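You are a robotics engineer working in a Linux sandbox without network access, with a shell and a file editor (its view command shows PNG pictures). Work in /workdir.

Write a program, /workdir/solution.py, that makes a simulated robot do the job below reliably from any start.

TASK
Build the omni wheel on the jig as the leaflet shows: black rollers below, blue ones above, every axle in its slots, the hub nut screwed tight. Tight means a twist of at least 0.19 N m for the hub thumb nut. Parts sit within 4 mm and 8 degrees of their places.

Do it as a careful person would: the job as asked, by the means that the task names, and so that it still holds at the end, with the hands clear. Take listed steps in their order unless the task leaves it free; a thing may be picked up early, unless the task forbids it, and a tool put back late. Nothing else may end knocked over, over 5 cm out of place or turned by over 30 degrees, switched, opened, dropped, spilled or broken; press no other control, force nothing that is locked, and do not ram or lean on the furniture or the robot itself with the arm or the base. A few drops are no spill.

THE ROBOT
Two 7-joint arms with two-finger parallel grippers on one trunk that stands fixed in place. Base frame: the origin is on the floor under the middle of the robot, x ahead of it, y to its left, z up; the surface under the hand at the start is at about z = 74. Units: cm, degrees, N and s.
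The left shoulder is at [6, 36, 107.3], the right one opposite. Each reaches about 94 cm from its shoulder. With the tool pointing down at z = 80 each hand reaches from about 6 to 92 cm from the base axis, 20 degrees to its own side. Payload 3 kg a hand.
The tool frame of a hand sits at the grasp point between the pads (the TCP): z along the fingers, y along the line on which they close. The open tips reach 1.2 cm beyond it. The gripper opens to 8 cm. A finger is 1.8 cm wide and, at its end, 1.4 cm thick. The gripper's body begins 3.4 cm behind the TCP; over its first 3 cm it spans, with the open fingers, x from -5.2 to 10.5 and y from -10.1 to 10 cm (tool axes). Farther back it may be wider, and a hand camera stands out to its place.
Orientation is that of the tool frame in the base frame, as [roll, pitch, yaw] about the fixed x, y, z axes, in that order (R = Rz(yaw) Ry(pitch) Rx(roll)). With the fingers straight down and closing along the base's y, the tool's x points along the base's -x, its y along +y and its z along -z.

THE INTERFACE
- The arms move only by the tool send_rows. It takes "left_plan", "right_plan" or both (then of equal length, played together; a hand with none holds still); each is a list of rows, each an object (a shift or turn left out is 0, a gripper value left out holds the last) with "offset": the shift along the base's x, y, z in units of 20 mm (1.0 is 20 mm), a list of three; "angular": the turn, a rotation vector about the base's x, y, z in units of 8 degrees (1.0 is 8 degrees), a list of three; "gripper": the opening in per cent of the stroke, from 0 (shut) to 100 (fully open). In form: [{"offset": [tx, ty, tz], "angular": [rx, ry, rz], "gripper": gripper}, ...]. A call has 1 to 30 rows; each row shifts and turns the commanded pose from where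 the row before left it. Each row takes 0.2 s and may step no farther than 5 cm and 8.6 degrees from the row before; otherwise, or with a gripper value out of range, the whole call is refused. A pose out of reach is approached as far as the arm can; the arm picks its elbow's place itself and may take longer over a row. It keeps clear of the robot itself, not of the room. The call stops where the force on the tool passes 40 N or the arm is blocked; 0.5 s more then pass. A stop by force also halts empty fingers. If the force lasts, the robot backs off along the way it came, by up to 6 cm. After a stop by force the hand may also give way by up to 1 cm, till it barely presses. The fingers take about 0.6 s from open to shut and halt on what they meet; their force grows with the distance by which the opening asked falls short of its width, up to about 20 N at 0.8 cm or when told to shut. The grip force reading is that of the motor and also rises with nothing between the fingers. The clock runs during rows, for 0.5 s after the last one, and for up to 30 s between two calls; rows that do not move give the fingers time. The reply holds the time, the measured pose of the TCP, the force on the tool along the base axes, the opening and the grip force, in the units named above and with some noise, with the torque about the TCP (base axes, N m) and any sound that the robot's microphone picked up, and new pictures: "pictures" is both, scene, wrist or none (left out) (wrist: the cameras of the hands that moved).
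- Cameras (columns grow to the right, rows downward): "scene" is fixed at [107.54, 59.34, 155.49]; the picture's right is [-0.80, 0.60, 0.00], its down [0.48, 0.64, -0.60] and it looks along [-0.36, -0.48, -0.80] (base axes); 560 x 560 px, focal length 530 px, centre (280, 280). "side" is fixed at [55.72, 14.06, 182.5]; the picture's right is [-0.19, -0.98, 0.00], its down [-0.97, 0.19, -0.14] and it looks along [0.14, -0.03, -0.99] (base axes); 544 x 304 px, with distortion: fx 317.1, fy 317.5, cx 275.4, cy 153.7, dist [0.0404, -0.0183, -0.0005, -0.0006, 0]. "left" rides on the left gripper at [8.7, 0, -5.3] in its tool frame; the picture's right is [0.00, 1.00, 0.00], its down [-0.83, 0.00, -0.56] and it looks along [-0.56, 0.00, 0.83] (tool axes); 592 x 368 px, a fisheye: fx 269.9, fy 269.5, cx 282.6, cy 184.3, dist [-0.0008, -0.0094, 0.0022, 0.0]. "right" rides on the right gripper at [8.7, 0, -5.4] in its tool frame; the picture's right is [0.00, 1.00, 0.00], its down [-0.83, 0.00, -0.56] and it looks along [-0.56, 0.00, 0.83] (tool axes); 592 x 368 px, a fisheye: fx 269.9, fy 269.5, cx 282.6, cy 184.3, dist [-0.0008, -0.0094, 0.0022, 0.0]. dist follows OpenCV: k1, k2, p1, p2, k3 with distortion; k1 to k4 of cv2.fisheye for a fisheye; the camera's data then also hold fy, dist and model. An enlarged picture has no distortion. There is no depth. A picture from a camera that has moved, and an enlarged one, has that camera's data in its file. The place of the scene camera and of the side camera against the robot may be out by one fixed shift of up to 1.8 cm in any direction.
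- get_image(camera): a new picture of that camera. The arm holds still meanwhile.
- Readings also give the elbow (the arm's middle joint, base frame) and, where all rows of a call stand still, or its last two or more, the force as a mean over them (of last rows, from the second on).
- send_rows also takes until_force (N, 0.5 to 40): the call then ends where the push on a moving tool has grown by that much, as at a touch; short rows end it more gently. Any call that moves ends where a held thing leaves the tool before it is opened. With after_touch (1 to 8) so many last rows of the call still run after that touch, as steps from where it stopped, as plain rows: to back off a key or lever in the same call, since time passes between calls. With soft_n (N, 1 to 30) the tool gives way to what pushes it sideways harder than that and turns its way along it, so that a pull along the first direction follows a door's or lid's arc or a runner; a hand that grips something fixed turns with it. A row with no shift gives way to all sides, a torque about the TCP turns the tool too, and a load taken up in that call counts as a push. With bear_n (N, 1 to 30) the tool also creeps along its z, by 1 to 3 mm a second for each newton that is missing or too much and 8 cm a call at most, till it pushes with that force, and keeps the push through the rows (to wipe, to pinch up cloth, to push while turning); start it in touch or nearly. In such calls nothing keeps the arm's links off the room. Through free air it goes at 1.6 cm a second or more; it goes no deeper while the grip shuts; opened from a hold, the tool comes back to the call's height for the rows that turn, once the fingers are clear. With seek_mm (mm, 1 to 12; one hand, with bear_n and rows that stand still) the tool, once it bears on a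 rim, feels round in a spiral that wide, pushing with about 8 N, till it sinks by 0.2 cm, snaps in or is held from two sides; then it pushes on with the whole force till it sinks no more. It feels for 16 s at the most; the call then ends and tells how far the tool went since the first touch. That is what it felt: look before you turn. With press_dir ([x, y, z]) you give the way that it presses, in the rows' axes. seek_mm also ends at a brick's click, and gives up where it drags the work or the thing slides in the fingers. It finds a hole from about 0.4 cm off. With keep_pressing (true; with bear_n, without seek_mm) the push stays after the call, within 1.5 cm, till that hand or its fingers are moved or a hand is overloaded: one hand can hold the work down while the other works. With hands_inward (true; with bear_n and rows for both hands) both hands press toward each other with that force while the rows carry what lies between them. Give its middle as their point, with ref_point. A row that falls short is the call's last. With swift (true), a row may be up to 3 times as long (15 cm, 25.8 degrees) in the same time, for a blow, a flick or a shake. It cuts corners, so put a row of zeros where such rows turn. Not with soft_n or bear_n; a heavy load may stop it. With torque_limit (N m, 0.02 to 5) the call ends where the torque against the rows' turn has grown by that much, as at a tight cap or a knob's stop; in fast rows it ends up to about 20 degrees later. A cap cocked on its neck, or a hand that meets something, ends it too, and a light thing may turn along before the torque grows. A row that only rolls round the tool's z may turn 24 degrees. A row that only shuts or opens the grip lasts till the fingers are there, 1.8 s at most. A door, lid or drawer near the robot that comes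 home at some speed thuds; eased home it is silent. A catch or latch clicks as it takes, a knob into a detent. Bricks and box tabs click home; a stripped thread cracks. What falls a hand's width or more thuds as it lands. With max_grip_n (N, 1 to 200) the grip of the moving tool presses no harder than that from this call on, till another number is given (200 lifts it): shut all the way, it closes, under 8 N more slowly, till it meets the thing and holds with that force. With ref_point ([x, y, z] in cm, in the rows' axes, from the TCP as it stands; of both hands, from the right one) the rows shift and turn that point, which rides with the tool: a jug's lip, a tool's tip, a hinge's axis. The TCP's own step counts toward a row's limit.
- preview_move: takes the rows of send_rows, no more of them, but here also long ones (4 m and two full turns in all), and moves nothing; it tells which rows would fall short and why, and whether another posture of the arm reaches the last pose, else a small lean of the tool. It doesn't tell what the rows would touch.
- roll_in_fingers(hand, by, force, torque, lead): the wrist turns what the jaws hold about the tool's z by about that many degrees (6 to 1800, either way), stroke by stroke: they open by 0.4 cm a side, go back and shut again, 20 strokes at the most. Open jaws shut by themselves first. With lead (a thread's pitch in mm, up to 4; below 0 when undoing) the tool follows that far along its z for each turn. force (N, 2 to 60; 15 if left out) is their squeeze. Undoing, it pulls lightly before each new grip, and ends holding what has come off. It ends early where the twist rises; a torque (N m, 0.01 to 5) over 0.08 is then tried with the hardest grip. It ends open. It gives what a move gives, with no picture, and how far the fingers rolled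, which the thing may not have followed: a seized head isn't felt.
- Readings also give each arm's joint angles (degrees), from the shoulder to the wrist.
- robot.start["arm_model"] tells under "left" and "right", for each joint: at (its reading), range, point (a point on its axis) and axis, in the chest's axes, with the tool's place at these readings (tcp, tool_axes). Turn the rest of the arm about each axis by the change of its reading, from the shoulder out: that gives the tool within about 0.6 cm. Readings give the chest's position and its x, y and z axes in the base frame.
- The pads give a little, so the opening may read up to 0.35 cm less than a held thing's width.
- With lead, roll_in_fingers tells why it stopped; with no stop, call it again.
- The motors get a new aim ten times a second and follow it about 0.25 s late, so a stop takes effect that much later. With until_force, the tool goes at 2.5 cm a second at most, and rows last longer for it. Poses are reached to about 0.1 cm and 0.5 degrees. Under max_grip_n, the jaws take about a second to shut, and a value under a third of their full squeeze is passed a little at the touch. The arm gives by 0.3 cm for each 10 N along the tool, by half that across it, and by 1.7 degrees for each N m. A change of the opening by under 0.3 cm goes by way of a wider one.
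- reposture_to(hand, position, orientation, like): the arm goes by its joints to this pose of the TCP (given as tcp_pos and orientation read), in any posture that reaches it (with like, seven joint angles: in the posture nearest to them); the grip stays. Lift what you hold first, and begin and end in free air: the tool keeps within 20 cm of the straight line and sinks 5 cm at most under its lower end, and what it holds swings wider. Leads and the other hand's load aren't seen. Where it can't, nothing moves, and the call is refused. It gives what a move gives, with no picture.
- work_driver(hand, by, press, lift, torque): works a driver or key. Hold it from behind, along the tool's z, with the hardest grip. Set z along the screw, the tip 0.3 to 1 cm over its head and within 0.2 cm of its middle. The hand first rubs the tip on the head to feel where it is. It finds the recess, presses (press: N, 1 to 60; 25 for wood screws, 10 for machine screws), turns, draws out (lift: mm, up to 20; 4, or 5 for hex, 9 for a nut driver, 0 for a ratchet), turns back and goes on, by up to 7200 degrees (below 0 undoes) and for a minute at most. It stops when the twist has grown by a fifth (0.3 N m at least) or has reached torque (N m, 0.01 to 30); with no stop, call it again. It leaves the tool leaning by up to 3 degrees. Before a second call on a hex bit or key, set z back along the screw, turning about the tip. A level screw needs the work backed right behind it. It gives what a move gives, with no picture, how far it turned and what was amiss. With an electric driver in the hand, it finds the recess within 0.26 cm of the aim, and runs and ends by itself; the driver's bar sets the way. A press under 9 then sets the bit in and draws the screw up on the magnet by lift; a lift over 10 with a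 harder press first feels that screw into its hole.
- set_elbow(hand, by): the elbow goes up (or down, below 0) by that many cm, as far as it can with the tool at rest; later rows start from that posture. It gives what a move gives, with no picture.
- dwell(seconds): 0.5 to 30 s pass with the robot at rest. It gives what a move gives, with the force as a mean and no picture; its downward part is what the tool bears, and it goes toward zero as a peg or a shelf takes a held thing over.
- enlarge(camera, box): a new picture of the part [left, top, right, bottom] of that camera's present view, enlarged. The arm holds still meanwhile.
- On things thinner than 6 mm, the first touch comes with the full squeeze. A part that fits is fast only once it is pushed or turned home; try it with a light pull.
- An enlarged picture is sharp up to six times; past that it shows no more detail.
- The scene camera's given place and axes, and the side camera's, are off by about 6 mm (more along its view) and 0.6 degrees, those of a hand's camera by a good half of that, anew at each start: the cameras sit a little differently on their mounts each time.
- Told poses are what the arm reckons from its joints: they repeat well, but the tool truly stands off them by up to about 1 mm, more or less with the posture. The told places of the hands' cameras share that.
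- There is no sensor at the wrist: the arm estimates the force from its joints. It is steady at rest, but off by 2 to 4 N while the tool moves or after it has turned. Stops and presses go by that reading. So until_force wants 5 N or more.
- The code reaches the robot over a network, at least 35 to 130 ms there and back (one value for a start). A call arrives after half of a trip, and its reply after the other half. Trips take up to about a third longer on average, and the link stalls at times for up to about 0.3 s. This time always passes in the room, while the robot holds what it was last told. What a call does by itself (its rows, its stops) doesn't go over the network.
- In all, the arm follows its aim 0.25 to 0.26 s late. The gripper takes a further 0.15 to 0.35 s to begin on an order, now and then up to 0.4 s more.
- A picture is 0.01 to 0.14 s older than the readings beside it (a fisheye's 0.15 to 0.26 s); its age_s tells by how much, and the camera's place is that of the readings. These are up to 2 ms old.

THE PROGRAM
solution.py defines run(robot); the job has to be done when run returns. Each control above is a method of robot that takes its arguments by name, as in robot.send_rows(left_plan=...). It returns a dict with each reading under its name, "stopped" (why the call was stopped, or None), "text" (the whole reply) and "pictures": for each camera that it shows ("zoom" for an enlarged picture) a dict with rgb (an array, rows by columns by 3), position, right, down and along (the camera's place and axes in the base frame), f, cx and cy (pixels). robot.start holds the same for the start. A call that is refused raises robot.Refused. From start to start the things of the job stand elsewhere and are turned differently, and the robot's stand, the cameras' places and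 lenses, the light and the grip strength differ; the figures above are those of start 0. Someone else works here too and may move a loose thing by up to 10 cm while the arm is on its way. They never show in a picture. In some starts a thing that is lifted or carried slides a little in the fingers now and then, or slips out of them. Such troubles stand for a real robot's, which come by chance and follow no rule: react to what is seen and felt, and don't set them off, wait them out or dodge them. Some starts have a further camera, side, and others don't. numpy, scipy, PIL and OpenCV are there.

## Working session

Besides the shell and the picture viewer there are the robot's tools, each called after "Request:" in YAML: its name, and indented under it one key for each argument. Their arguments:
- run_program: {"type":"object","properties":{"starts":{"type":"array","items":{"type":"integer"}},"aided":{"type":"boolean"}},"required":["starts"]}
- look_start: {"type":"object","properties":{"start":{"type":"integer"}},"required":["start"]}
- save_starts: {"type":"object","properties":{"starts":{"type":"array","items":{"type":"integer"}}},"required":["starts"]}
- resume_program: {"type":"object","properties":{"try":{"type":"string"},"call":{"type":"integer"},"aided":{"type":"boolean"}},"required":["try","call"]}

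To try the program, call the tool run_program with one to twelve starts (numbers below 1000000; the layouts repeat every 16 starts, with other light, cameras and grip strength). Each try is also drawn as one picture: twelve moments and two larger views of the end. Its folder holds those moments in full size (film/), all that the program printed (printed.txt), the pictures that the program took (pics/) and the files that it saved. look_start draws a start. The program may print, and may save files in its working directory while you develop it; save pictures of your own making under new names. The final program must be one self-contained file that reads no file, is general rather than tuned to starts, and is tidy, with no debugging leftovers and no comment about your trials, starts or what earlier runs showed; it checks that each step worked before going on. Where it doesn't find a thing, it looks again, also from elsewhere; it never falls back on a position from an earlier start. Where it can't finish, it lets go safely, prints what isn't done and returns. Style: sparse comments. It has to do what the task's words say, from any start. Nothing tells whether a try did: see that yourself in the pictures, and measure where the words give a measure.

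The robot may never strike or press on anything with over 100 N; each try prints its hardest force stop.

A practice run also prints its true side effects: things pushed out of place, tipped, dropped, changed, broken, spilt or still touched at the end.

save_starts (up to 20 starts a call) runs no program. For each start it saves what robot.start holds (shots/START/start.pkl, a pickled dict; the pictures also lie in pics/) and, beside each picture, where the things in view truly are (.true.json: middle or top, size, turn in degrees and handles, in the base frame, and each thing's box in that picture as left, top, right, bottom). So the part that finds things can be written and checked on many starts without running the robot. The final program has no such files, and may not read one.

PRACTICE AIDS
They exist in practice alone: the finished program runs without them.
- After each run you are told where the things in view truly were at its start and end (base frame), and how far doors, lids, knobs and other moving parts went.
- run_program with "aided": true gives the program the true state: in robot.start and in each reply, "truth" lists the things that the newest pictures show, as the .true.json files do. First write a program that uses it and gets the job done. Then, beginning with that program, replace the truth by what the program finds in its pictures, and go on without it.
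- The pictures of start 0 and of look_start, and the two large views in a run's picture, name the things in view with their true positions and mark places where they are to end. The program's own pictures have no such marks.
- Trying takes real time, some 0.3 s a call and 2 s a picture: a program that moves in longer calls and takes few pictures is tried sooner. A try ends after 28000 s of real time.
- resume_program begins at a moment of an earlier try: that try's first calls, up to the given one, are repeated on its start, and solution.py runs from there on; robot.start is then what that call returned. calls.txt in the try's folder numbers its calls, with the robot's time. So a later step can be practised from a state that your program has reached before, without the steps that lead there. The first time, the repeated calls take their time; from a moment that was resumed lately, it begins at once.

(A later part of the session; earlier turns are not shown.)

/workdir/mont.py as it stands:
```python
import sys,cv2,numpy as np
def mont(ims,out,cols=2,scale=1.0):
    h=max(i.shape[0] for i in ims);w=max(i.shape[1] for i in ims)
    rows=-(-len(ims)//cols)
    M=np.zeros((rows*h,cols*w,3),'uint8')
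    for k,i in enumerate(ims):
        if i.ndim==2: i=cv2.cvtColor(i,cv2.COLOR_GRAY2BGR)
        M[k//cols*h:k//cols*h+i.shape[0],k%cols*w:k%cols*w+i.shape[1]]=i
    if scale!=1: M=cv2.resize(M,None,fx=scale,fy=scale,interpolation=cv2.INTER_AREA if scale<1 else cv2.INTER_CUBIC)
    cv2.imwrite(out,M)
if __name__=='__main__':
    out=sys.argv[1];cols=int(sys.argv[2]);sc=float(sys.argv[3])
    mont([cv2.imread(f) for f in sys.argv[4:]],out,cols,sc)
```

View /workdir/v/a.jpg

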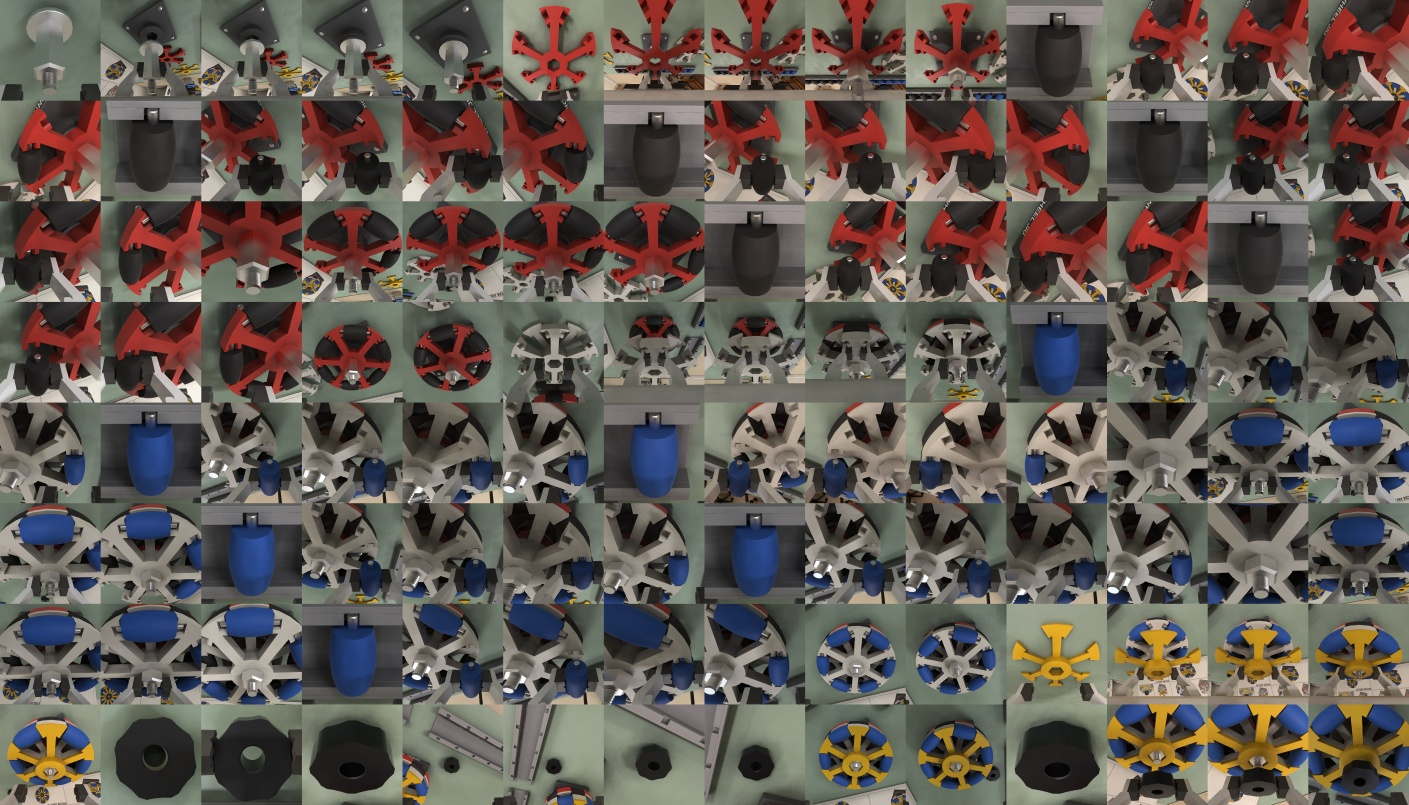

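Request:
run_program:
  starts: [630012,630013,630014,630015,741200,741202,741203,741204,741206,741208,741211,741213]

```text
start 630012: the program ran to its end; ended at 884 s after 457 calls; force stops 0; side effects: none; picture: runs/035_start630012/film.png
truly, at the start (base frame, cm): wheel hub middle [86.8, -40.0, 78.3], turned -58.0 degrees; red spoke plate middle [80.2, 15.4, 74.7], turned -176.0 degrees; white spoke plate middle [80.5, -21.4, 75.2], turned -48.0 degrees; yellow cover plate middle [68.6, 33.1, 74.7], turned -94.0 degrees; black roller middle [62.0, 21.6, 75.6], turned -90.0 degrees; black roller middle [62.0, 17.0, 75.6], turned -90.0 degrees; black roller middle [62.0, 12.4, 75.6], turned -90.0 degrees; black roller middle [62.0, 7.8, 75.6], turned -90.0 degrees; black roller middle [62.0, 3.2, 75.6], turned -90.0 degrees; black roller middle [62.0, -1.4, 75.6], turned -90.0 degrees; blue roller middle [62.0, -10.4, 75.6], turned -90.0 degrees; blue roller middle [62.0, -15.0, 75.6], turned -90.0 degrees; blue roller middle [62.0, -19.6, 75.6], turned -90.0 degrees; blue roller middle [62.0, -24.2, 75.6], turned -90.0 degrees; blue roller middle [62.0, -28.8, 75.6], turned -90.0 degrees; blue roller middle [62.0, -33.4, 75.6], turned -90.0 degrees
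truly, at the end (base frame, cm): wheel hub middle [78.0, -6.0, 79.7], turned 89.0 degrees; red spoke plate middle [78.0, -6.0, 78.3], turned -89.0 degrees; white spoke plate middle [78.0, -6.0, 80.2], turned -150.0 degrees; yellow cover plate middle [78.0, -6.0, 82.2], turned -90.0 degrees; black roller middle [83.6, -9.2, 78.5], turned -30.0 degrees; black roller middle [72.4, -9.2, 78.5], turned 31.0 degrees; black roller middle [77.9, 0.4, 78.5], turned 90.0 degrees; black roller middle [72.5, -2.9, 78.5], turned 150.0 degrees; black roller middle [83.5, -2.8, 78.5], turned 31.0 degrees; black roller middle [78.0, -12.4, 78.5], turned 91.0 degrees; blue roller middle [81.2, -11.6, 81.0], turned -60.0 degrees; blue roller middle [74.8, -11.5, 81.0], turned 61.0 degrees; blue roller middle [71.6, -6.0, 81.0], turned 179.0 degrees; blue roller middle [74.9, -0.5, 81.0], turned -60.0 degrees; blue roller middle [84.4, -6.1, 81.0], turned -180.0 degrees; blue roller middle [81.3, -0.5, 81.0], turned -120.0 degrees
The wheel is built and its nut is tight.

start 630013: the program ran to its end; ended at 1090 s after 596 calls; force stops 0; side effects: none; picture: runs/035_start630013/film.png
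truly, at the start (base frame, cm): wheel hub middle [77.8, -28.5, 78.3], turned 116.0 degrees; red spoke plate middle [83.3, 19.4, 74.7], turned -177.0 degrees; white spoke plate middle [87.6, -11.2, 75.2], turned 126.0 degrees; yellow cover plate middle [83.7, 37.8, 74.7], turned -175.0 degrees; black roller middle [62.0, 31.5, 75.6], turned -90.0 degrees; black roller middle [62.0, 26.9, 75.6], turned -90.0 degrees; black roller middle [62.0, 22.3, 75.6], turned -90.0 degrees; black roller middle [62.0, 17.7, 75.6], turned -90.0 degrees; black roller middle [62.0, 13.1, 75.6], turned -90.0 degrees; black roller middle [62.0, 8.5, 75.6], turned -90.0 degrees; blue roller middle [62.0, -0.5, 75.6], turned -90.0 degrees; blue roller middle [62.0, -5.1, 75.6], turned -90.0 degrees; blue roller middle [62.0, -9.7, 75.6], turned -90.0 degrees; blue roller middle [62.0, -14.3, 75.6], turned -90.0 degrees; blue roller middle [62.0, -18.9, 75.6], turned -90.0 degrees; blue roller middle [62.0, -23.5, 75.6], turned -90.0 degrees
truly, at the end (base frame, cm): wheel hub middle [78.0, 4.0, 79.7], turned -92.0 degrees; red spoke plate middle [78.0, 4.0, 78.3], turned -91.0 degrees; white spoke plate middle [78.0, 4.0, 80.2], turned 29.0 degrees; yellow cover plate middle [78.0, 4.0, 82.2], turned 150.0 degrees; black roller middle [83.5, 0.8, 78.5], turned -31.0 degrees; black roller middle [72.4, 0.8, 78.5], turned 29.0 degrees; black roller middle [78.0, 10.4, 78.5], turned 89.0 degrees; black roller middle [72.5, 7.2, 78.5], turned 149.0 degrees; black roller middle [83.6, 7.1, 78.5], turned 29.0 degrees; black roller middle [77.9, -2.4, 78.5], turned 89.0 degrees; blue roller middle [74.8, 9.5, 81.0], turned 119.0 degrees; blue roller middle [84.3, 4.0, 81.0], turned -1.0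 degrees; blue roller middle [81.0, -1.6, 81.0], turned 119.0 degrees; blue roller middle [74.7, -1.5, 81.0], turned 60.0 degrees; blue roller middle [71.6, 4.1, 81.0], turned -1.0 degrees; blue roller middle [81.3, 9.4, 81.0], turned -121.0 degrees
Setback: the red plate isn't where it was
The wheel is built and its nut is tight.

start 630014: the program ran to its end; ended at 968 s after 497 calls; force stops 0; side effects: none; picture: runs/035_start630014/film.png
truly, at the start (base frame, cm): wheel hub middle [87.2, -28.5, 78.3], turned 34.0 degrees; red spoke plate middle [82.4, 21.0, 74.7], turned -81.0 degrees; white spoke plate middle [84.1, -12.8, 75.2], turned -126.0 degrees; yellow cover plate middle [78.8, 40.4, 74.7], turned -98.0 degrees; black roller middle [62.0, 31.5, 75.6], turned -90.0 degrees; black roller middle [62.0, 26.9, 75.6], turned -90.0 degrees; black roller middle [62.0, 22.3, 75.6], turned -90.0 degrees; black roller middle [62.0, 17.7, 75.6], turned -90.0 degrees; black roller middle [62.0, 13.1, 75.6], turned -90.0 degrees; black roller middle [62.0, 8.5, 75.6], turned -90.0 degrees; blue roller middle [62.0, -0.5, 75.6], turned -90.0 degrees; blue roller middle [62.0, -5.1, 75.6], turned -90.0 degrees; blue roller middle [62.0, -9.7, 75.6], turned -90.0 degrees; blue roller middle [62.0, -14.3, 75.6], turned -90.0 degrees; blue roller middle [62.0, -18.9, 75.6], turned -90.0 degrees; blue roller middle [62.0, -23.5, 75.6], turned -90.0 degrees
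truly, at the end (base frame, cm): wheel hub middle [78.0, 4.0, 79.7], turned -153.0 degrees; red spoke plate middle [78.0, 4.0, 78.3], turned 29.0 degrees; white spoke plate middle [78.0, 4.0, 80.2], turned 89.0 degrees; yellow cover plate middle [78.0, 4.0, 82.2], turned -151.0 degrees; black roller middle [83.4, 0.7, 78.5], turned -31.0 degrees; black roller middle [72.4, 0.9, 78.5], turned 28.0 degrees; black roller middle [78.1, 10.3, 78.5], turned 88.0 degrees; black roller middle [72.5, 7.2, 78.5], turned 148.0 degrees; black roller middle [83.6, 7.0, 78.5], turned 29.0 degrees; black roller middle [77.8, -2.5, 78.5], turned 89.0 degrees; blue roller middle [84.4, 3.8, 81.0], turned -2.0 degrees; blue roller middle [81.0, -1.6, 81.0], turned 119.0 degrees; blue roller middle [74.6, -1.5, 81.0], turned 59.0 degrees; blue roller middle [71.7, 4.1, 81.0], turned -1.0 degrees; blue roller middle [75.0, 9.6, 81.0], turned -61.0 degrees; blue roller middle [81.4, 9.4, 81.0], turned -122.0 degrees
The wheel is built and its nut is tight.

start 630015: the program ran to its end; ended at 984 s after 500 calls; force stops 0; side effects: none; picture: runs/035_start630015/film.png
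truly, at the start (base frame, cm): wheel hub middle [85.7, -37.0, 78.3], turned -99.0 degrees; red spoke plate middle [76.1, 22.0, 74.7], turned -98.0 degrees; white spoke plate middle [79.5, -17.1, 75.2], turned -149.0 degrees; yellow cover plate middle [68.1, 39.9, 74.7], turned 90.0 degrees; black roller middle [62.0, 26.5, 75.6], turned -90.0 degrees; black roller middle [62.0, 21.9, 75.6], turned -90.0 degrees; black roller middle [62.0, 17.3, 75.6], turned -90.0 degrees; black roller middle [62.0, 12.7, 75.6], turned -90.0 degrees; black roller middle [62.0, 8.1, 75.6], turned -90.0 degrees; black roller middle [62.0, 3.5, 75.6], turned -90.0 degrees; blue roller middle [62.0, -5.5, 75.6], turned -90.0 degrees; blue roller middle [62.0, -10.1, 75.6], turned -90.0 degrees; blue roller middle [62.0, -14.7, 75.6], turned -90.0 degrees; blue roller middle [62.0, -19.3, 75.6], turned -90.0 degrees; blue roller middle [62.0, -23.9, 75.6], turned -90.0 degrees; blue roller middle [62.0, -28.5, 75.6], turned -90.0 degrees
truly, at the end (base frame, cm): wheel hub middle [78.0, -1.0, 79.7], turned -33.0 degrees; red spoke plate middle [78.0, -1.0, 78.3], turned -151.0 degrees; white spoke plate middle [78.0, -1.0, 80.2], turned 89.0 degrees; yellow cover plate middle [78.0, -1.0, 82.2], turned 90.0 degrees; black roller middle [78.0, -7.4, 78.5], turned -91.0 degrees; black roller middle [72.6, 2.2, 78.5], turned -31.0 degrees; black roller middle [83.6, 2.2, 78.5], turned 29.0 degrees; black roller middle [78.1, 5.3, 78.5], turned 89.0 degrees; black roller middle [83.6, -4.2, 78.5], turned -31.0 degrees; black roller middle [72.5, -4.2, 78.5], turned 29.0 degrees; blue roller middle [81.2, -6.5, 81.0], turned -61.0 degrees; blue roller middle [74.8, 4.5, 81.0], turned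 119.0 degrees; blue roller middle [74.7, -6.5, 81.0], turned 59.0 degrees; blue roller middle [71.7, -1.0, 81.0], turned -1.0 degrees; blue roller middle [81.3, 4.4, 81.0], turned -121.0 degrees; blue roller middle [84.4, -1.1, 81.0], turned 179.0 degrees
The wheel is built and its nut is tight.

start 741200: the program ran to its end; ended at 934 s after 484 calls; force stops 0; side effects: none; picture: runs/035_start741200/film.png
truly, at the start (base frame, cm): wheel hub middle [77.6, 1.6, 78.3], turned 95.0 degrees; red spoke plate middle [85.3, 21.8, 74.7], turned 163.0 degrees; white spoke plate middle [85.6, -11.8, 75.2], turned -94.0 degrees; yellow cover plate middle [79.0, 40.6, 74.7], turned -91.0 degrees; black roller middle [62.0, 36.6, 75.6], turned -90.0 degrees; black roller middle [62.0, 32.0, 75.6], turned -90.0 degrees; black roller middle [62.0, 27.4, 75.6], turned -90.0 degrees; black roller middle [62.0, 22.8, 75.6], turned -90.0 degrees; black roller middle [62.0, 18.2, 75.6], turned -90.0 degrees; black roller middle [62.0, 13.6, 75.6], turned -90.0 degrees; blue roller middle [62.0, 4.6, 75.6], turned -90.0 degrees; blue roller middle [62.0, 0.0, 75.6], turned -90.0 degrees; blue roller middle [62.0, -4.6, 75.6], turned -90.0 degrees; blue roller middle [62.0, -9.2, 75.6], turned -90.0 degrees; blue roller middle [62.0, -13.8, 75.6], turned -90.0 degrees; blue roller middle [62.0, -18.4, 75.6], turned -90.0 degrees
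truly, at the end (base frame, cm): wheel hub middle [78.0, 9.0, 79.7], turned -151.0 degrees; red spoke plate middle [78.0, 9.0, 78.3], turned -31.0 degrees; white spoke plate middle [78.0, 9.0, 80.2], turned 149.0 degrees; yellow cover plate middle [78.0, 9.0, 82.2], turned -150.0 degrees; black roller middle [83.5, 5.8, 78.5], turned -31.0 degrees; black roller middle [77.9, 2.6, 78.5], turned -91.0 degrees; black roller middle [72.3, 6.0, 78.5], turned 29.0 degrees; black roller middle [78.1, 15.4, 78.5], turned 89.0 degrees; black roller middle [72.5, 12.3, 78.5], turned 149.0 degrees; black roller middle [83.5, 12.2, 78.5], turned 29.0 degrees; blue roller middle [81.2, 14.5, 81.0], turned 59.0 degrees; blue roller middle [81.0, 3.4, 81.0], turned 119.0 degrees; blue roller middle [74.9, 14.6, 81.0], turned 119.0 degrees; blue roller middle [84.4, 8.9, 81.0], turned -1.0 degrees; blue roller middle [71.6, 9.0, 81.0], turned 179.0 degrees; blue roller middle [74.7, 3.5, 81.0], turned -121.0 degrees
Setback: a part slipped from the left hand
The wheel is built and its nut is tight.

start 741202: the program ran to its end; ended at 1303 s after 722 calls; force stops 0; side effects: none; picture: runs/035_start741202/film.png
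truly, at the start (base frame, cm): wheel hub middle [85.5, -30.8, 78.3], turned -113.0 degrees; red spoke plate middle [82.6, 24.3, 74.7], turned 91.0 degrees; white spoke plate middle [84.9, -8.4, 75.2], turned -8.0 degrees; yellow cover plate middle [85.6, 43.1, 74.7], turned -94.0 degrees; black roller middle [67.0, 36.5, 75.6], turned -90.0 degrees; black roller middle [67.0, 31.9, 75.6], turned -90.0 degrees; black roller middle [67.0, 27.3, 75.6], turned -90.0 degrees; black roller middle [67.0, 22.7, 75.6], turned -90.0 degrees; black roller middle [67.0, 18.1, 75.6], turned -90.0 degrees; black roller middle [67.0, 13.5, 75.6], turned -90.0 degrees; blue roller middle [67.0, 4.5, 75.6], turned -90.0 degrees; blue roller middle [67.0, -0.1, 75.6], turned -90.0 degrees; blue roller middle [67.0, -4.7, 75.6], turned -90.0 degrees; blue roller middle [67.0, -9.3, 75.6], turned -90.0 degrees; blue roller middle [67.0, -13.9, 75.6], turned -90.0 degrees; blue roller middle [67.0, -18.5, 75.6], turned -90.0 degrees
truly, at the end (base frame, cm): wheel hub middle [83.0, 9.0, 79.7], turned -33.0 degrees; red spoke plate middle [83.0, 9.0, 78.3], turned 29.0 degrees; white spoke plate middle [83.0, 9.0, 80.2], turned 149.0 degrees; yellow cover plate middle [83.0, 9.0, 82.2], turned -90.0 degrees; black roller middle [77.5, 5.8, 78.5], turned -151.0 degrees; black roller middle [77.6, 12.2, 78.5], turned 149.0 degrees; black roller middle [83.1, 15.3, 78.5], turned -91.0 degrees; black roller middle [83.0, 2.6, 78.5], turned -91.0 degrees; black roller middle [88.5, 5.7, 78.5], turned -32.0 degrees; black roller middle [88.6, 12.1, 78.5], turned 29.0 degrees; blue roller middle [89.4, 8.9, 81.0], turned -1.0 degrees; blue roller middle [86.2, 3.5, 81.0], turned -61.0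 degrees; blue roller middle [79.7, 3.5, 81.0], turned 59.0 degrees; blue roller middle [76.7, 9.0, 81.0], turned -1.0 degrees; blue roller middle [79.9, 14.5, 81.0], turned -61.0 degrees; blue roller middle [86.3, 14.4, 81.0], turned -121.0 degrees
Setback: a part slipped from the left hand
Setback: the nut isn't where it was
The wheel is built and its nut is tight.

start 741203: the program ran to its end; ended at 905 s after 463 calls; force stops 0; side effects: none; picture: runs/035_start741203/film.png
truly, at the start (base frame, cm): wheel hub middle [94.0, -42.3, 78.3], turned 25.0 degrees; red spoke plate middle [78.8, 8.1, 74.7], turned -34.0 degrees; white spoke plate middle [80.1, -23.5, 75.2], turned 54.0 degrees; yellow cover plate middle [75.6, 27.4, 74.7], turned -90.0 degrees; black roller middle [62.0, 21.5, 75.6], turned -90.0 degrees; black roller middle [62.0, 16.9, 75.6], turned -90.0 degrees; black roller middle [62.0, 12.3, 75.6], turned -90.0 degrees; black roller middle [62.0, 7.7, 75.6], turned -90.0 degrees; black roller middle [62.0, 3.1, 75.6], turned -90.0 degrees; black roller middle [62.0, -1.5, 75.6], turned -90.0 degrees; blue roller middle [62.0, -10.5, 75.6], turned -90.0 degrees; blue roller middle [62.0, -15.1, 75.6], turned -90.0 degrees; blue roller middle [62.0, -19.7, 75.6], turned -90.0 degrees; blue roller middle [62.0, -24.3, 75.6], turned -90.0 degrees; blue roller middle [62.0, -28.9, 75.6], turned -90.0 degrees; blue roller middle [62.0, -33.5, 75.6], turned -90.0 degrees
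truly, at the end (base frame, cm): wheel hub middle [78.0, -6.0, 79.7], turned 28.0 degrees; red spoke plate middle [78.0, -6.0, 78.3], turned 29.0 degrees; white spoke plate middle [78.0, -6.0, 80.2], turned -31.0 degrees; yellow cover plate middle [78.0, -6.0, 82.2], turned -91.0 degrees; black roller middle [83.5, -9.2, 78.5], turned -31.0 degrees; black roller middle [72.4, -9.1, 78.5], turned 30.0 degrees; black roller middle [78.0, 0.3, 78.5], turned 89.0 degrees; black roller middle [72.4, -2.8, 78.5], turned 149.0 degrees; black roller middle [83.6, -2.8, 78.5], turned 29.0 degrees; black roller middle [77.9, -12.4, 78.5], turned 90.0 degrees; blue roller middle [81.1, -11.6, 81.0], turned -61.0 degrees; blue roller middle [74.8, -11.5, 81.0], turned 59.0 degrees; blue roller middle [71.6, -5.9, 81.0], turned 180.0 degrees; blue roller middle [75.0, -0.4, 81.0], turned -61.0 degrees; blue roller middle [84.4, -6.1, 81.0], turned 179.0 degrees; blue roller middle [81.3, -0.5, 81.0], turned -121.0 degrees
The wheel is built and its nut is tight.

start 741204: the program ran to its end; ended at 1128 s after 566 calls; force stops 0; side effects: none; picture: runs/035_start741204/film.png
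truly, at the start (base frame, cm): wheel hub middle [83.7, -26.5, 78.3], turned 151.0 degrees; red spoke plate middle [83.4, 19.0, 74.7], turned 158.0 degrees; white spoke plate middle [82.3, -9.7, 75.2], turned 38.0 degrees; yellow cover plate middle [79.6, 38.9, 74.7], turned 168.0 degrees; black roller middle [62.0, 31.5, 75.6], turned -90.0 degrees; black roller middle [62.0, 26.9, 75.6], turned -90.0 degrees; black roller middle [62.0, 22.3, 75.6], turned -90.0 degrees; black roller middle [62.0, 17.7, 75.6], turned -90.0 degrees; black roller middle [62.0, 13.1, 75.6], turned -90.0 degrees; black roller middle [62.0, 8.5, 75.6], turned -90.0 degrees; blue roller middle [62.0, -0.5, 75.6], turned -90.0 degrees; blue roller middle [62.0, -5.1, 75.6], turned -90.0 degrees; blue roller middle [62.0, -9.7, 75.6], turned -90.0 degrees; blue roller middle [62.0, -14.3, 75.6], turned -90.0 degrees; blue roller middle [62.0, -18.9, 75.6], turned -90.0 degrees; blue roller middle [62.0, -23.5, 75.6], turned -90.0 degrees
truly, at the end (base frame, cm): wheel hub middle [78.0, 4.0, 79.7], turned -91.0 degrees; red spoke plate middle [78.0, 4.0, 78.3], turned -30.0 degrees; white spoke plate middle [78.0, 4.0, 80.2], turned -90.0 degrees; yellow cover plate middle [78.0, 4.0, 82.2], turned 151.0 degrees; black roller middle [83.6, 0.8, 78.5], turned -31.0 degrees; black roller middle [72.5, 0.8, 78.5], turned 30.0 degrees; black roller middle [78.0, 10.4, 78.5], turned 89.0 degrees; black roller middle [72.5, 7.2, 78.5], turned 150.0 degrees; black roller middle [83.6, 7.2, 78.5], turned 30.0 degrees; black roller middle [78.0, -2.4, 78.5], turned 90.0 degrees; blue roller middle [84.4, 4.1, 81.0], turned 0.0 degrees; blue roller middle [81.3, -1.5, 81.0], turned 120.0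 degrees; blue roller middle [74.9, -1.6, 81.0], turned 60.0 degrees; blue roller middle [71.7, 3.9, 81.0], turned 1.0 degrees; blue roller middle [74.8, 9.5, 81.0], turned -59.0 degrees; blue roller middle [81.2, 9.5, 81.0], turned -120.0 degrees
Setback: a part slipped from the left hand
Setback: a part slipped from the left hand
Setback: a part slipped from the right hand
The wheel is built and its nut is tight.

start 741206: the program ran to its end; ended at 1002 s after 496 calls; force stops 0; side effects: none; picture: runs/035_start741206/film.png
truly, at the start (base frame, cm): wheel hub middle [87.5, -39.6, 78.3], turned -51.0 degrees; red spoke plate middle [79.1, 14.1, 74.7], turned -18.0 degrees; white spoke plate middle [77.3, -18.0, 75.2], turned -35.0 degrees; yellow cover plate middle [74.0, 32.5, 74.7], turned -90.0 degrees; black roller middle [62.0, 26.6, 75.6], turned -90.0 degrees; black roller middle [62.0, 22.0, 75.6], turned -90.0 degrees; black roller middle [62.0, 17.4, 75.6], turned -90.0 degrees; black roller middle [62.0, 12.8, 75.6], turned -90.0 degrees; black roller middle [62.0, 8.2, 75.6], turned -90.0 degrees; black roller middle [62.0, 3.6, 75.6], turned -90.0 degrees; blue roller middle [62.0, -5.4, 75.6], turned -90.0 degrees; blue roller middle [62.0, -10.0, 75.6], turned -90.0 degrees; blue roller middle [62.0, -14.6, 75.6], turned -90.0 degrees; blue roller middle [62.0, -19.2, 75.6], turned -90.0 degrees; blue roller middle [62.0, -23.8, 75.6], turned -90.0 degrees; blue roller middle [62.0, -28.4, 75.6], turned -90.0 degrees
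truly, at the end (base frame, cm): wheel hub middle [78.0, -1.0, 79.7], turned 88.0 degrees; red spoke plate middle [78.0, -1.0, 78.3], turned -31.0 degrees; white spoke plate middle [78.0, -1.0, 80.2], turned 150.0 degrees; yellow cover plate middle [78.0, -1.0, 82.2], turned -90.0 degrees; black roller middle [77.9, -7.4, 78.5], turned -91.0 degrees; black roller middle [72.6, 2.3, 78.5], turned -30.0 degrees; black roller middle [83.6, 2.2, 78.5], turned 29.0 degrees; black roller middle [78.0, 5.4, 78.5], turned 89.0 degrees; black roller middle [83.6, -4.2, 78.5], turned -31.0 degrees; black roller middle [72.5, -4.1, 78.5], turned 29.0 degrees; blue roller middle [81.1, -6.5, 81.0], turned -60.0 degrees; blue roller middle [74.9, 4.6, 81.0], turned 119.0 degrees; blue roller middle [74.7, -6.4, 81.0], turned 60.0 degrees; blue roller middle [71.7, -0.9, 81.0], turned 0.0 degrees; blue roller middle [81.3, 4.5, 81.0], turned -121.0 degrees; blue roller middle [84.4, -1.1, 81.0], turned 180.0 degrees
The wheel is built and its nut is tight.

start 741208: the program ran to its end; ended at 955 s after 467 calls; force stops 0; side effects: none; picture: runs/035_start741208/film.png
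truly, at the start (base frame, cm): wheel hub middle [95.7, -37.2, 78.3], turned -147.0 degrees; red spoke plate middle [76.4, 11.2, 74.7], turned -65.0 degrees; white spoke plate middle [76.5, -26.0, 75.2], turned 77.0 degrees; yellow cover plate middle [73.0, 32.7, 74.7], turned 93.0 degrees; black roller middle [62.0, 21.5, 75.6], turned -90.0 degrees; black roller middle [62.0, 16.9, 75.6], turned -90.0 degrees; black roller middle [62.0, 12.3, 75.6], turned -90.0 degrees; black roller middle [62.0, 7.7, 75.6], turned -90.0 degrees; black roller middle [62.0, 3.1, 75.6], turned -90.0 degrees; black roller middle [62.0, -1.5, 75.6], turned -90.0 degrees; blue roller middle [62.0, -10.5, 75.6], turned -90.0 degrees; blue roller middle [62.0, -15.1, 75.6], turned -90.0 degrees; blue roller middle [62.0, -19.7, 75.6], turned -90.0 degrees; blue roller middle [62.0, -24.3, 75.6], turned -90.0 degrees; blue roller middle [62.0, -28.9, 75.6], turned -90.0 degrees; blue roller middle [62.0, -33.5, 75.6], turned -90.0 degrees
truly, at the end (base frame, cm): wheel hub middle [78.0, -6.0, 79.7], turned -152.0 degrees; red spoke plate middle [78.0, -6.0, 78.3], turned -31.0 degrees; white spoke plate middle [78.0, -6.0, 80.2], turned -31.0 degrees; yellow cover plate middle [78.0, -6.0, 82.2], turned 30.0 degrees; black roller middle [83.4, -9.3, 78.5], turned -31.0 degrees; black roller middle [72.4, -9.1, 78.5], turned 29.0 degrees; black roller middle [78.0, 0.3, 78.5], turned 89.0 degrees; black roller middle [72.5, -2.9, 78.5], turned 149.0 degrees; black roller middle [83.5, -3.0, 78.5], turned 29.0 degrees; black roller middle [77.8, -12.4, 78.5], turned 89.0 degrees; blue roller middle [81.1, -11.6, 81.0], turned -61.0 degrees; blue roller middle [74.7, -11.5, 81.0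], turned 60.0 degrees; blue roller middle [71.6, -6.0, 81.0], turned 179.0 degrees; blue roller middle [74.9, -0.5, 81.0], turned -61.0 degrees; blue roller middle [84.3, -6.2, 81.0], turned 179.0 degrees; blue roller middle [81.3, -0.6, 81.0], turned -121.0 degrees
The wheel is built and its nut is tight.

start 741211: the program ran to its end; ended at 992 s after 507 calls; force stops 0; side effects: none; picture: runs/035_start741211/film.png
truly, at the start (base frame, cm): wheel hub middle [90.7, -21.0, 78.3], turned -35.0 degrees; red spoke plate middle [76.3, 30.7, 74.7], turned -74.0 degrees; white spoke plate middle [77.2, -6.0, 75.2], turned -79.0 degrees; yellow cover plate middle [76.8, 50.0, 74.7], turned 96.0 degrees; black roller middle [62.0, 41.5, 75.6], turned -90.0 degrees; black roller middle [62.0, 36.9, 75.6], turned -90.0 degrees; black roller middle [62.0, 32.3, 75.6], turned -90.0 degrees; black roller middle [62.0, 27.7, 75.6], turned -90.0 degrees; black roller middle [62.0, 23.1, 75.6], turned -90.0 degrees; black roller middle [62.0, 18.5, 75.6], turned -90.0 degrees; blue roller middle [62.0, 9.5, 75.6], turned -90.0 degrees; blue roller middle [62.0, 4.9, 75.6], turned -90.0 degrees; blue roller middle [62.0, 0.3, 75.6], turned -90.0 degrees; blue roller middle [62.0, -4.3, 75.6], turned -90.0 degrees; blue roller middle [62.0, -8.9, 75.6], turned -90.0 degrees; blue roller middle [62.0, -13.5, 75.6], turned -90.0 degrees
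truly, at the end (base frame, cm): wheel hub middle [78.0, 14.0, 79.7], turned 28.0 degrees; red spoke plate middle [78.0, 14.0, 78.3], turned -92.0 degrees; white spoke plate middle [78.0, 14.0, 80.2], turned 149.0 degrees; yellow cover plate middle [78.0, 13.9, 82.2], turned 30.0 degrees; black roller middle [77.9, 7.6, 78.5], turned -92.0 degrees; black roller middle [72.6, 17.3, 78.5], turned -32.0 degrees; black roller middle [72.5, 10.9, 78.5], turned -152.0 degrees; black roller middle [78.2, 20.4, 78.5], turned 88.0 degrees; black roller middle [83.5, 10.6, 78.5], turned 148.0 degrees; black roller middle [83.6, 17.0, 78.5], turned 28.0 degrees; blue roller middle [81.1, 8.4, 81.0], turned 119.0 degrees; blue roller middle [74.9, 19.5, 81.0], turned 119.0 degrees; blue roller middle [81.2, 19.4, 81.0], turned 59.0 degrees; blue roller middle [84.4, 13.9, 81.0], turned 179.0 degrees; blue roller middle [71.6, 14.0, 81.0], turned 179.0 degrees; blue roller middle [74.8, 8.4, 81.0], turned -121.0 degrees
Setback: the white plate isn't in its seat
The wheel is built and its nut is tight.

start 741213: the program ran to its end; ended at 1115 s after 665 calls; force stops 0; side effects: none; picture: runs/035_start741213/film.png
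truly, at the start (base frame, cm): wheel hub middle [77.8, -28.5, 78.3], turned 116.0 degrees; red spoke plate middle [83.3, 19.4, 74.7], turned -177.0 degrees; white spoke plate middle [87.6, -11.2, 75.2], turned 126.0 degrees; yellow cover plate middle [83.7, 37.8, 74.7], turned -175.0 degrees; black roller middle [62.0, 31.5, 75.6], turned -90.0 degrees; black roller middle [62.0, 26.9, 75.6], turned -90.0 degrees; black roller middle [62.0, 22.3, 75.6], turned -90.0 degrees; black roller middle [62.0, 17.7, 75.6], turned -90.0 degrees; black roller middle [62.0, 13.1, 75.6], turned -90.0 degrees; black roller middle [62.0, 8.5, 75.6], turned -90.0 degrees; blue roller middle [62.0, -0.5, 75.6], turned -90.0 degrees; blue roller middle [62.0, -5.1, 75.6], turned -90.0 degrees; blue roller middle [62.0, -9.7, 75.6], turned -90.0 degrees; blue roller middle [62.0, -14.3, 75.6], turned -90.0 degrees; blue roller middle [62.0, -18.9, 75.6], turned -90.0 degrees; blue roller middle [62.0, -23.5, 75.6], turned -90.0 degrees
truly, at the end (base frame, cm): wheel hub middle [78.0, 4.0, 79.7], turned -92.0 degrees; red spoke plate middle [78.0, 4.0, 78.3], turned -32.0 degrees; white spoke plate middle [78.0, 4.0, 80.2], turned 29.0 degrees; yellow cover plate middle [78.0, 4.0, 82.2], turned 150.0 degrees; black roller middle [83.4, 0.6, 78.5], turned -32.0 degrees; black roller middle [72.4, 1.0, 78.5], turned 28.0 degrees; black roller middle [78.1, 10.4, 78.5], turned 88.0 degrees; black roller middle [72.6, 7.3, 78.5], turned 148.0 degrees; black roller middle [83.6, 7.1, 78.5], turned 28.0 degrees; black roller middle [77.8, -2.5, 78.5], turned 88.0 degrees; blue roller middle [74.9, 9.5, 81.0], turned 119.0 degrees; blue roller middle [84.4, 3.9, 81.0], turned -1.0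 degrees; blue roller middle [81.1, -1.6, 81.0], turned 119.0 degrees; blue roller middle [74.8, -1.5, 81.0], turned 59.0 degrees; blue roller middle [71.7, 4.1, 81.0], turned -1.0 degrees; blue roller middle [81.3, 9.4, 81.0], turned -121.0 degrees
The wheel is built and its nut is tight.
```

```bash
cd /workdir && python3 mont.py v/a.jpg 4 0.62 $(for d in runs/035_start*; do ls $d/pics/*.png | tail -1; done); md5sum solution.py good_034.py runs/035_start741213/solution.py; python3 mont.py v/b.jpg 14 0.17 $(ls runs/035_start741211/pics/*.png | grep -v 000_ | sed -n '56,83p') $(ls runs/035_start741213/pics/*.png | grep -v 000_ | tail -42)
```

```text
f9bff380d8f1a38b1b5d2b918c0554cf  solution.py
f9bff380d8f1a38b1b5d2b918c0554cf  good_034.py
f9bff380d8f1a38b1b5d2b918c0554cf  runs/035_start741213/solution.py
```

View /workdir/v/a.jpg

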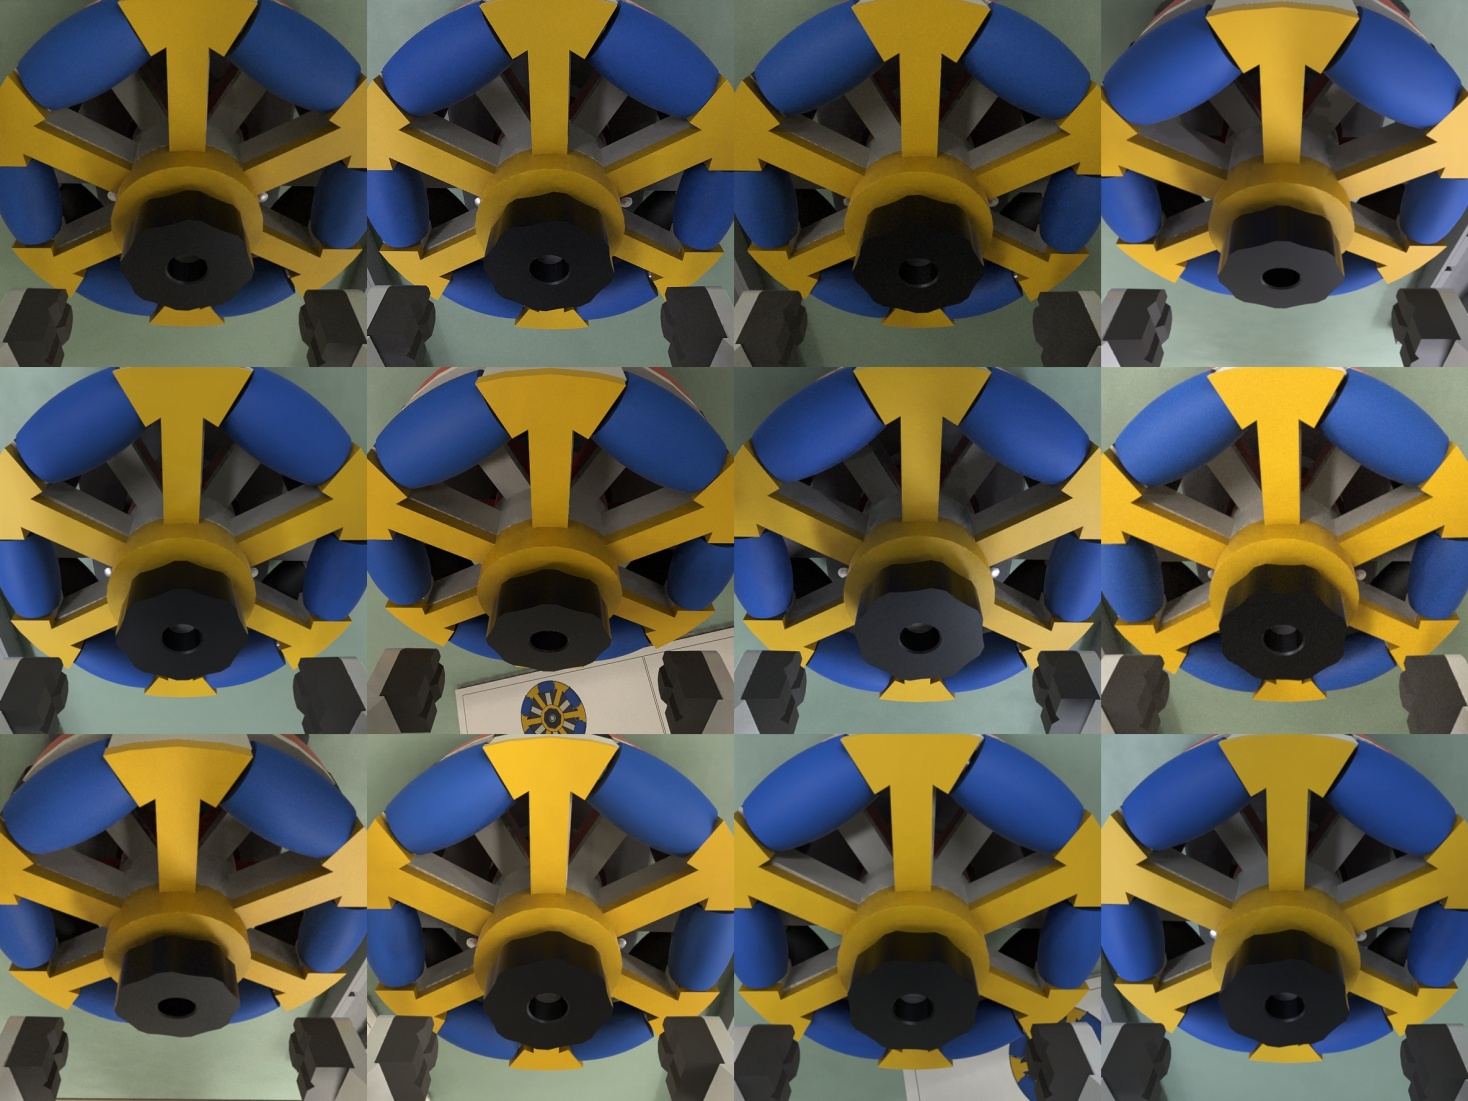

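View /workdir/v/b.jpg

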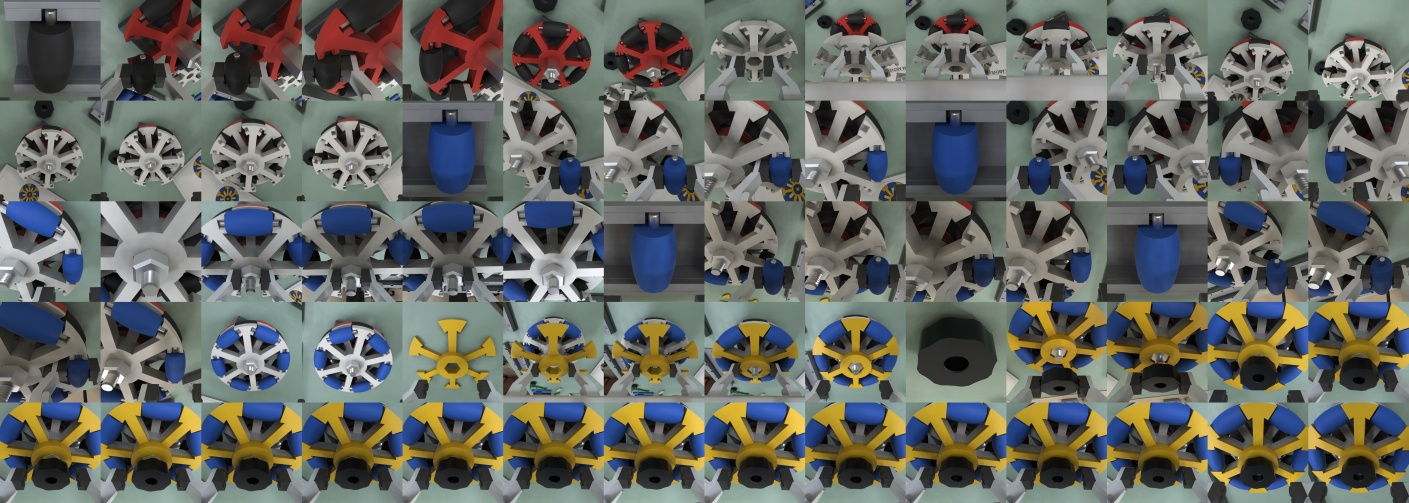

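```bash
cd /workdir && md5sum solution.py good_034.py && wc -l solution.py && python3 -m py_compile solution.py && echo compiles && grep -nE "open\(|truth|pickle|imwrite|np\.save|np\.load|TODO|debug" solution.py | head
```

```text
f9bff380d8f1a38b1b5d2b918c0554cf  solution.py
f9bff380d8f1a38b1b5d2b918c0554cf  good_034.py
1599 solution.py
compiles
```

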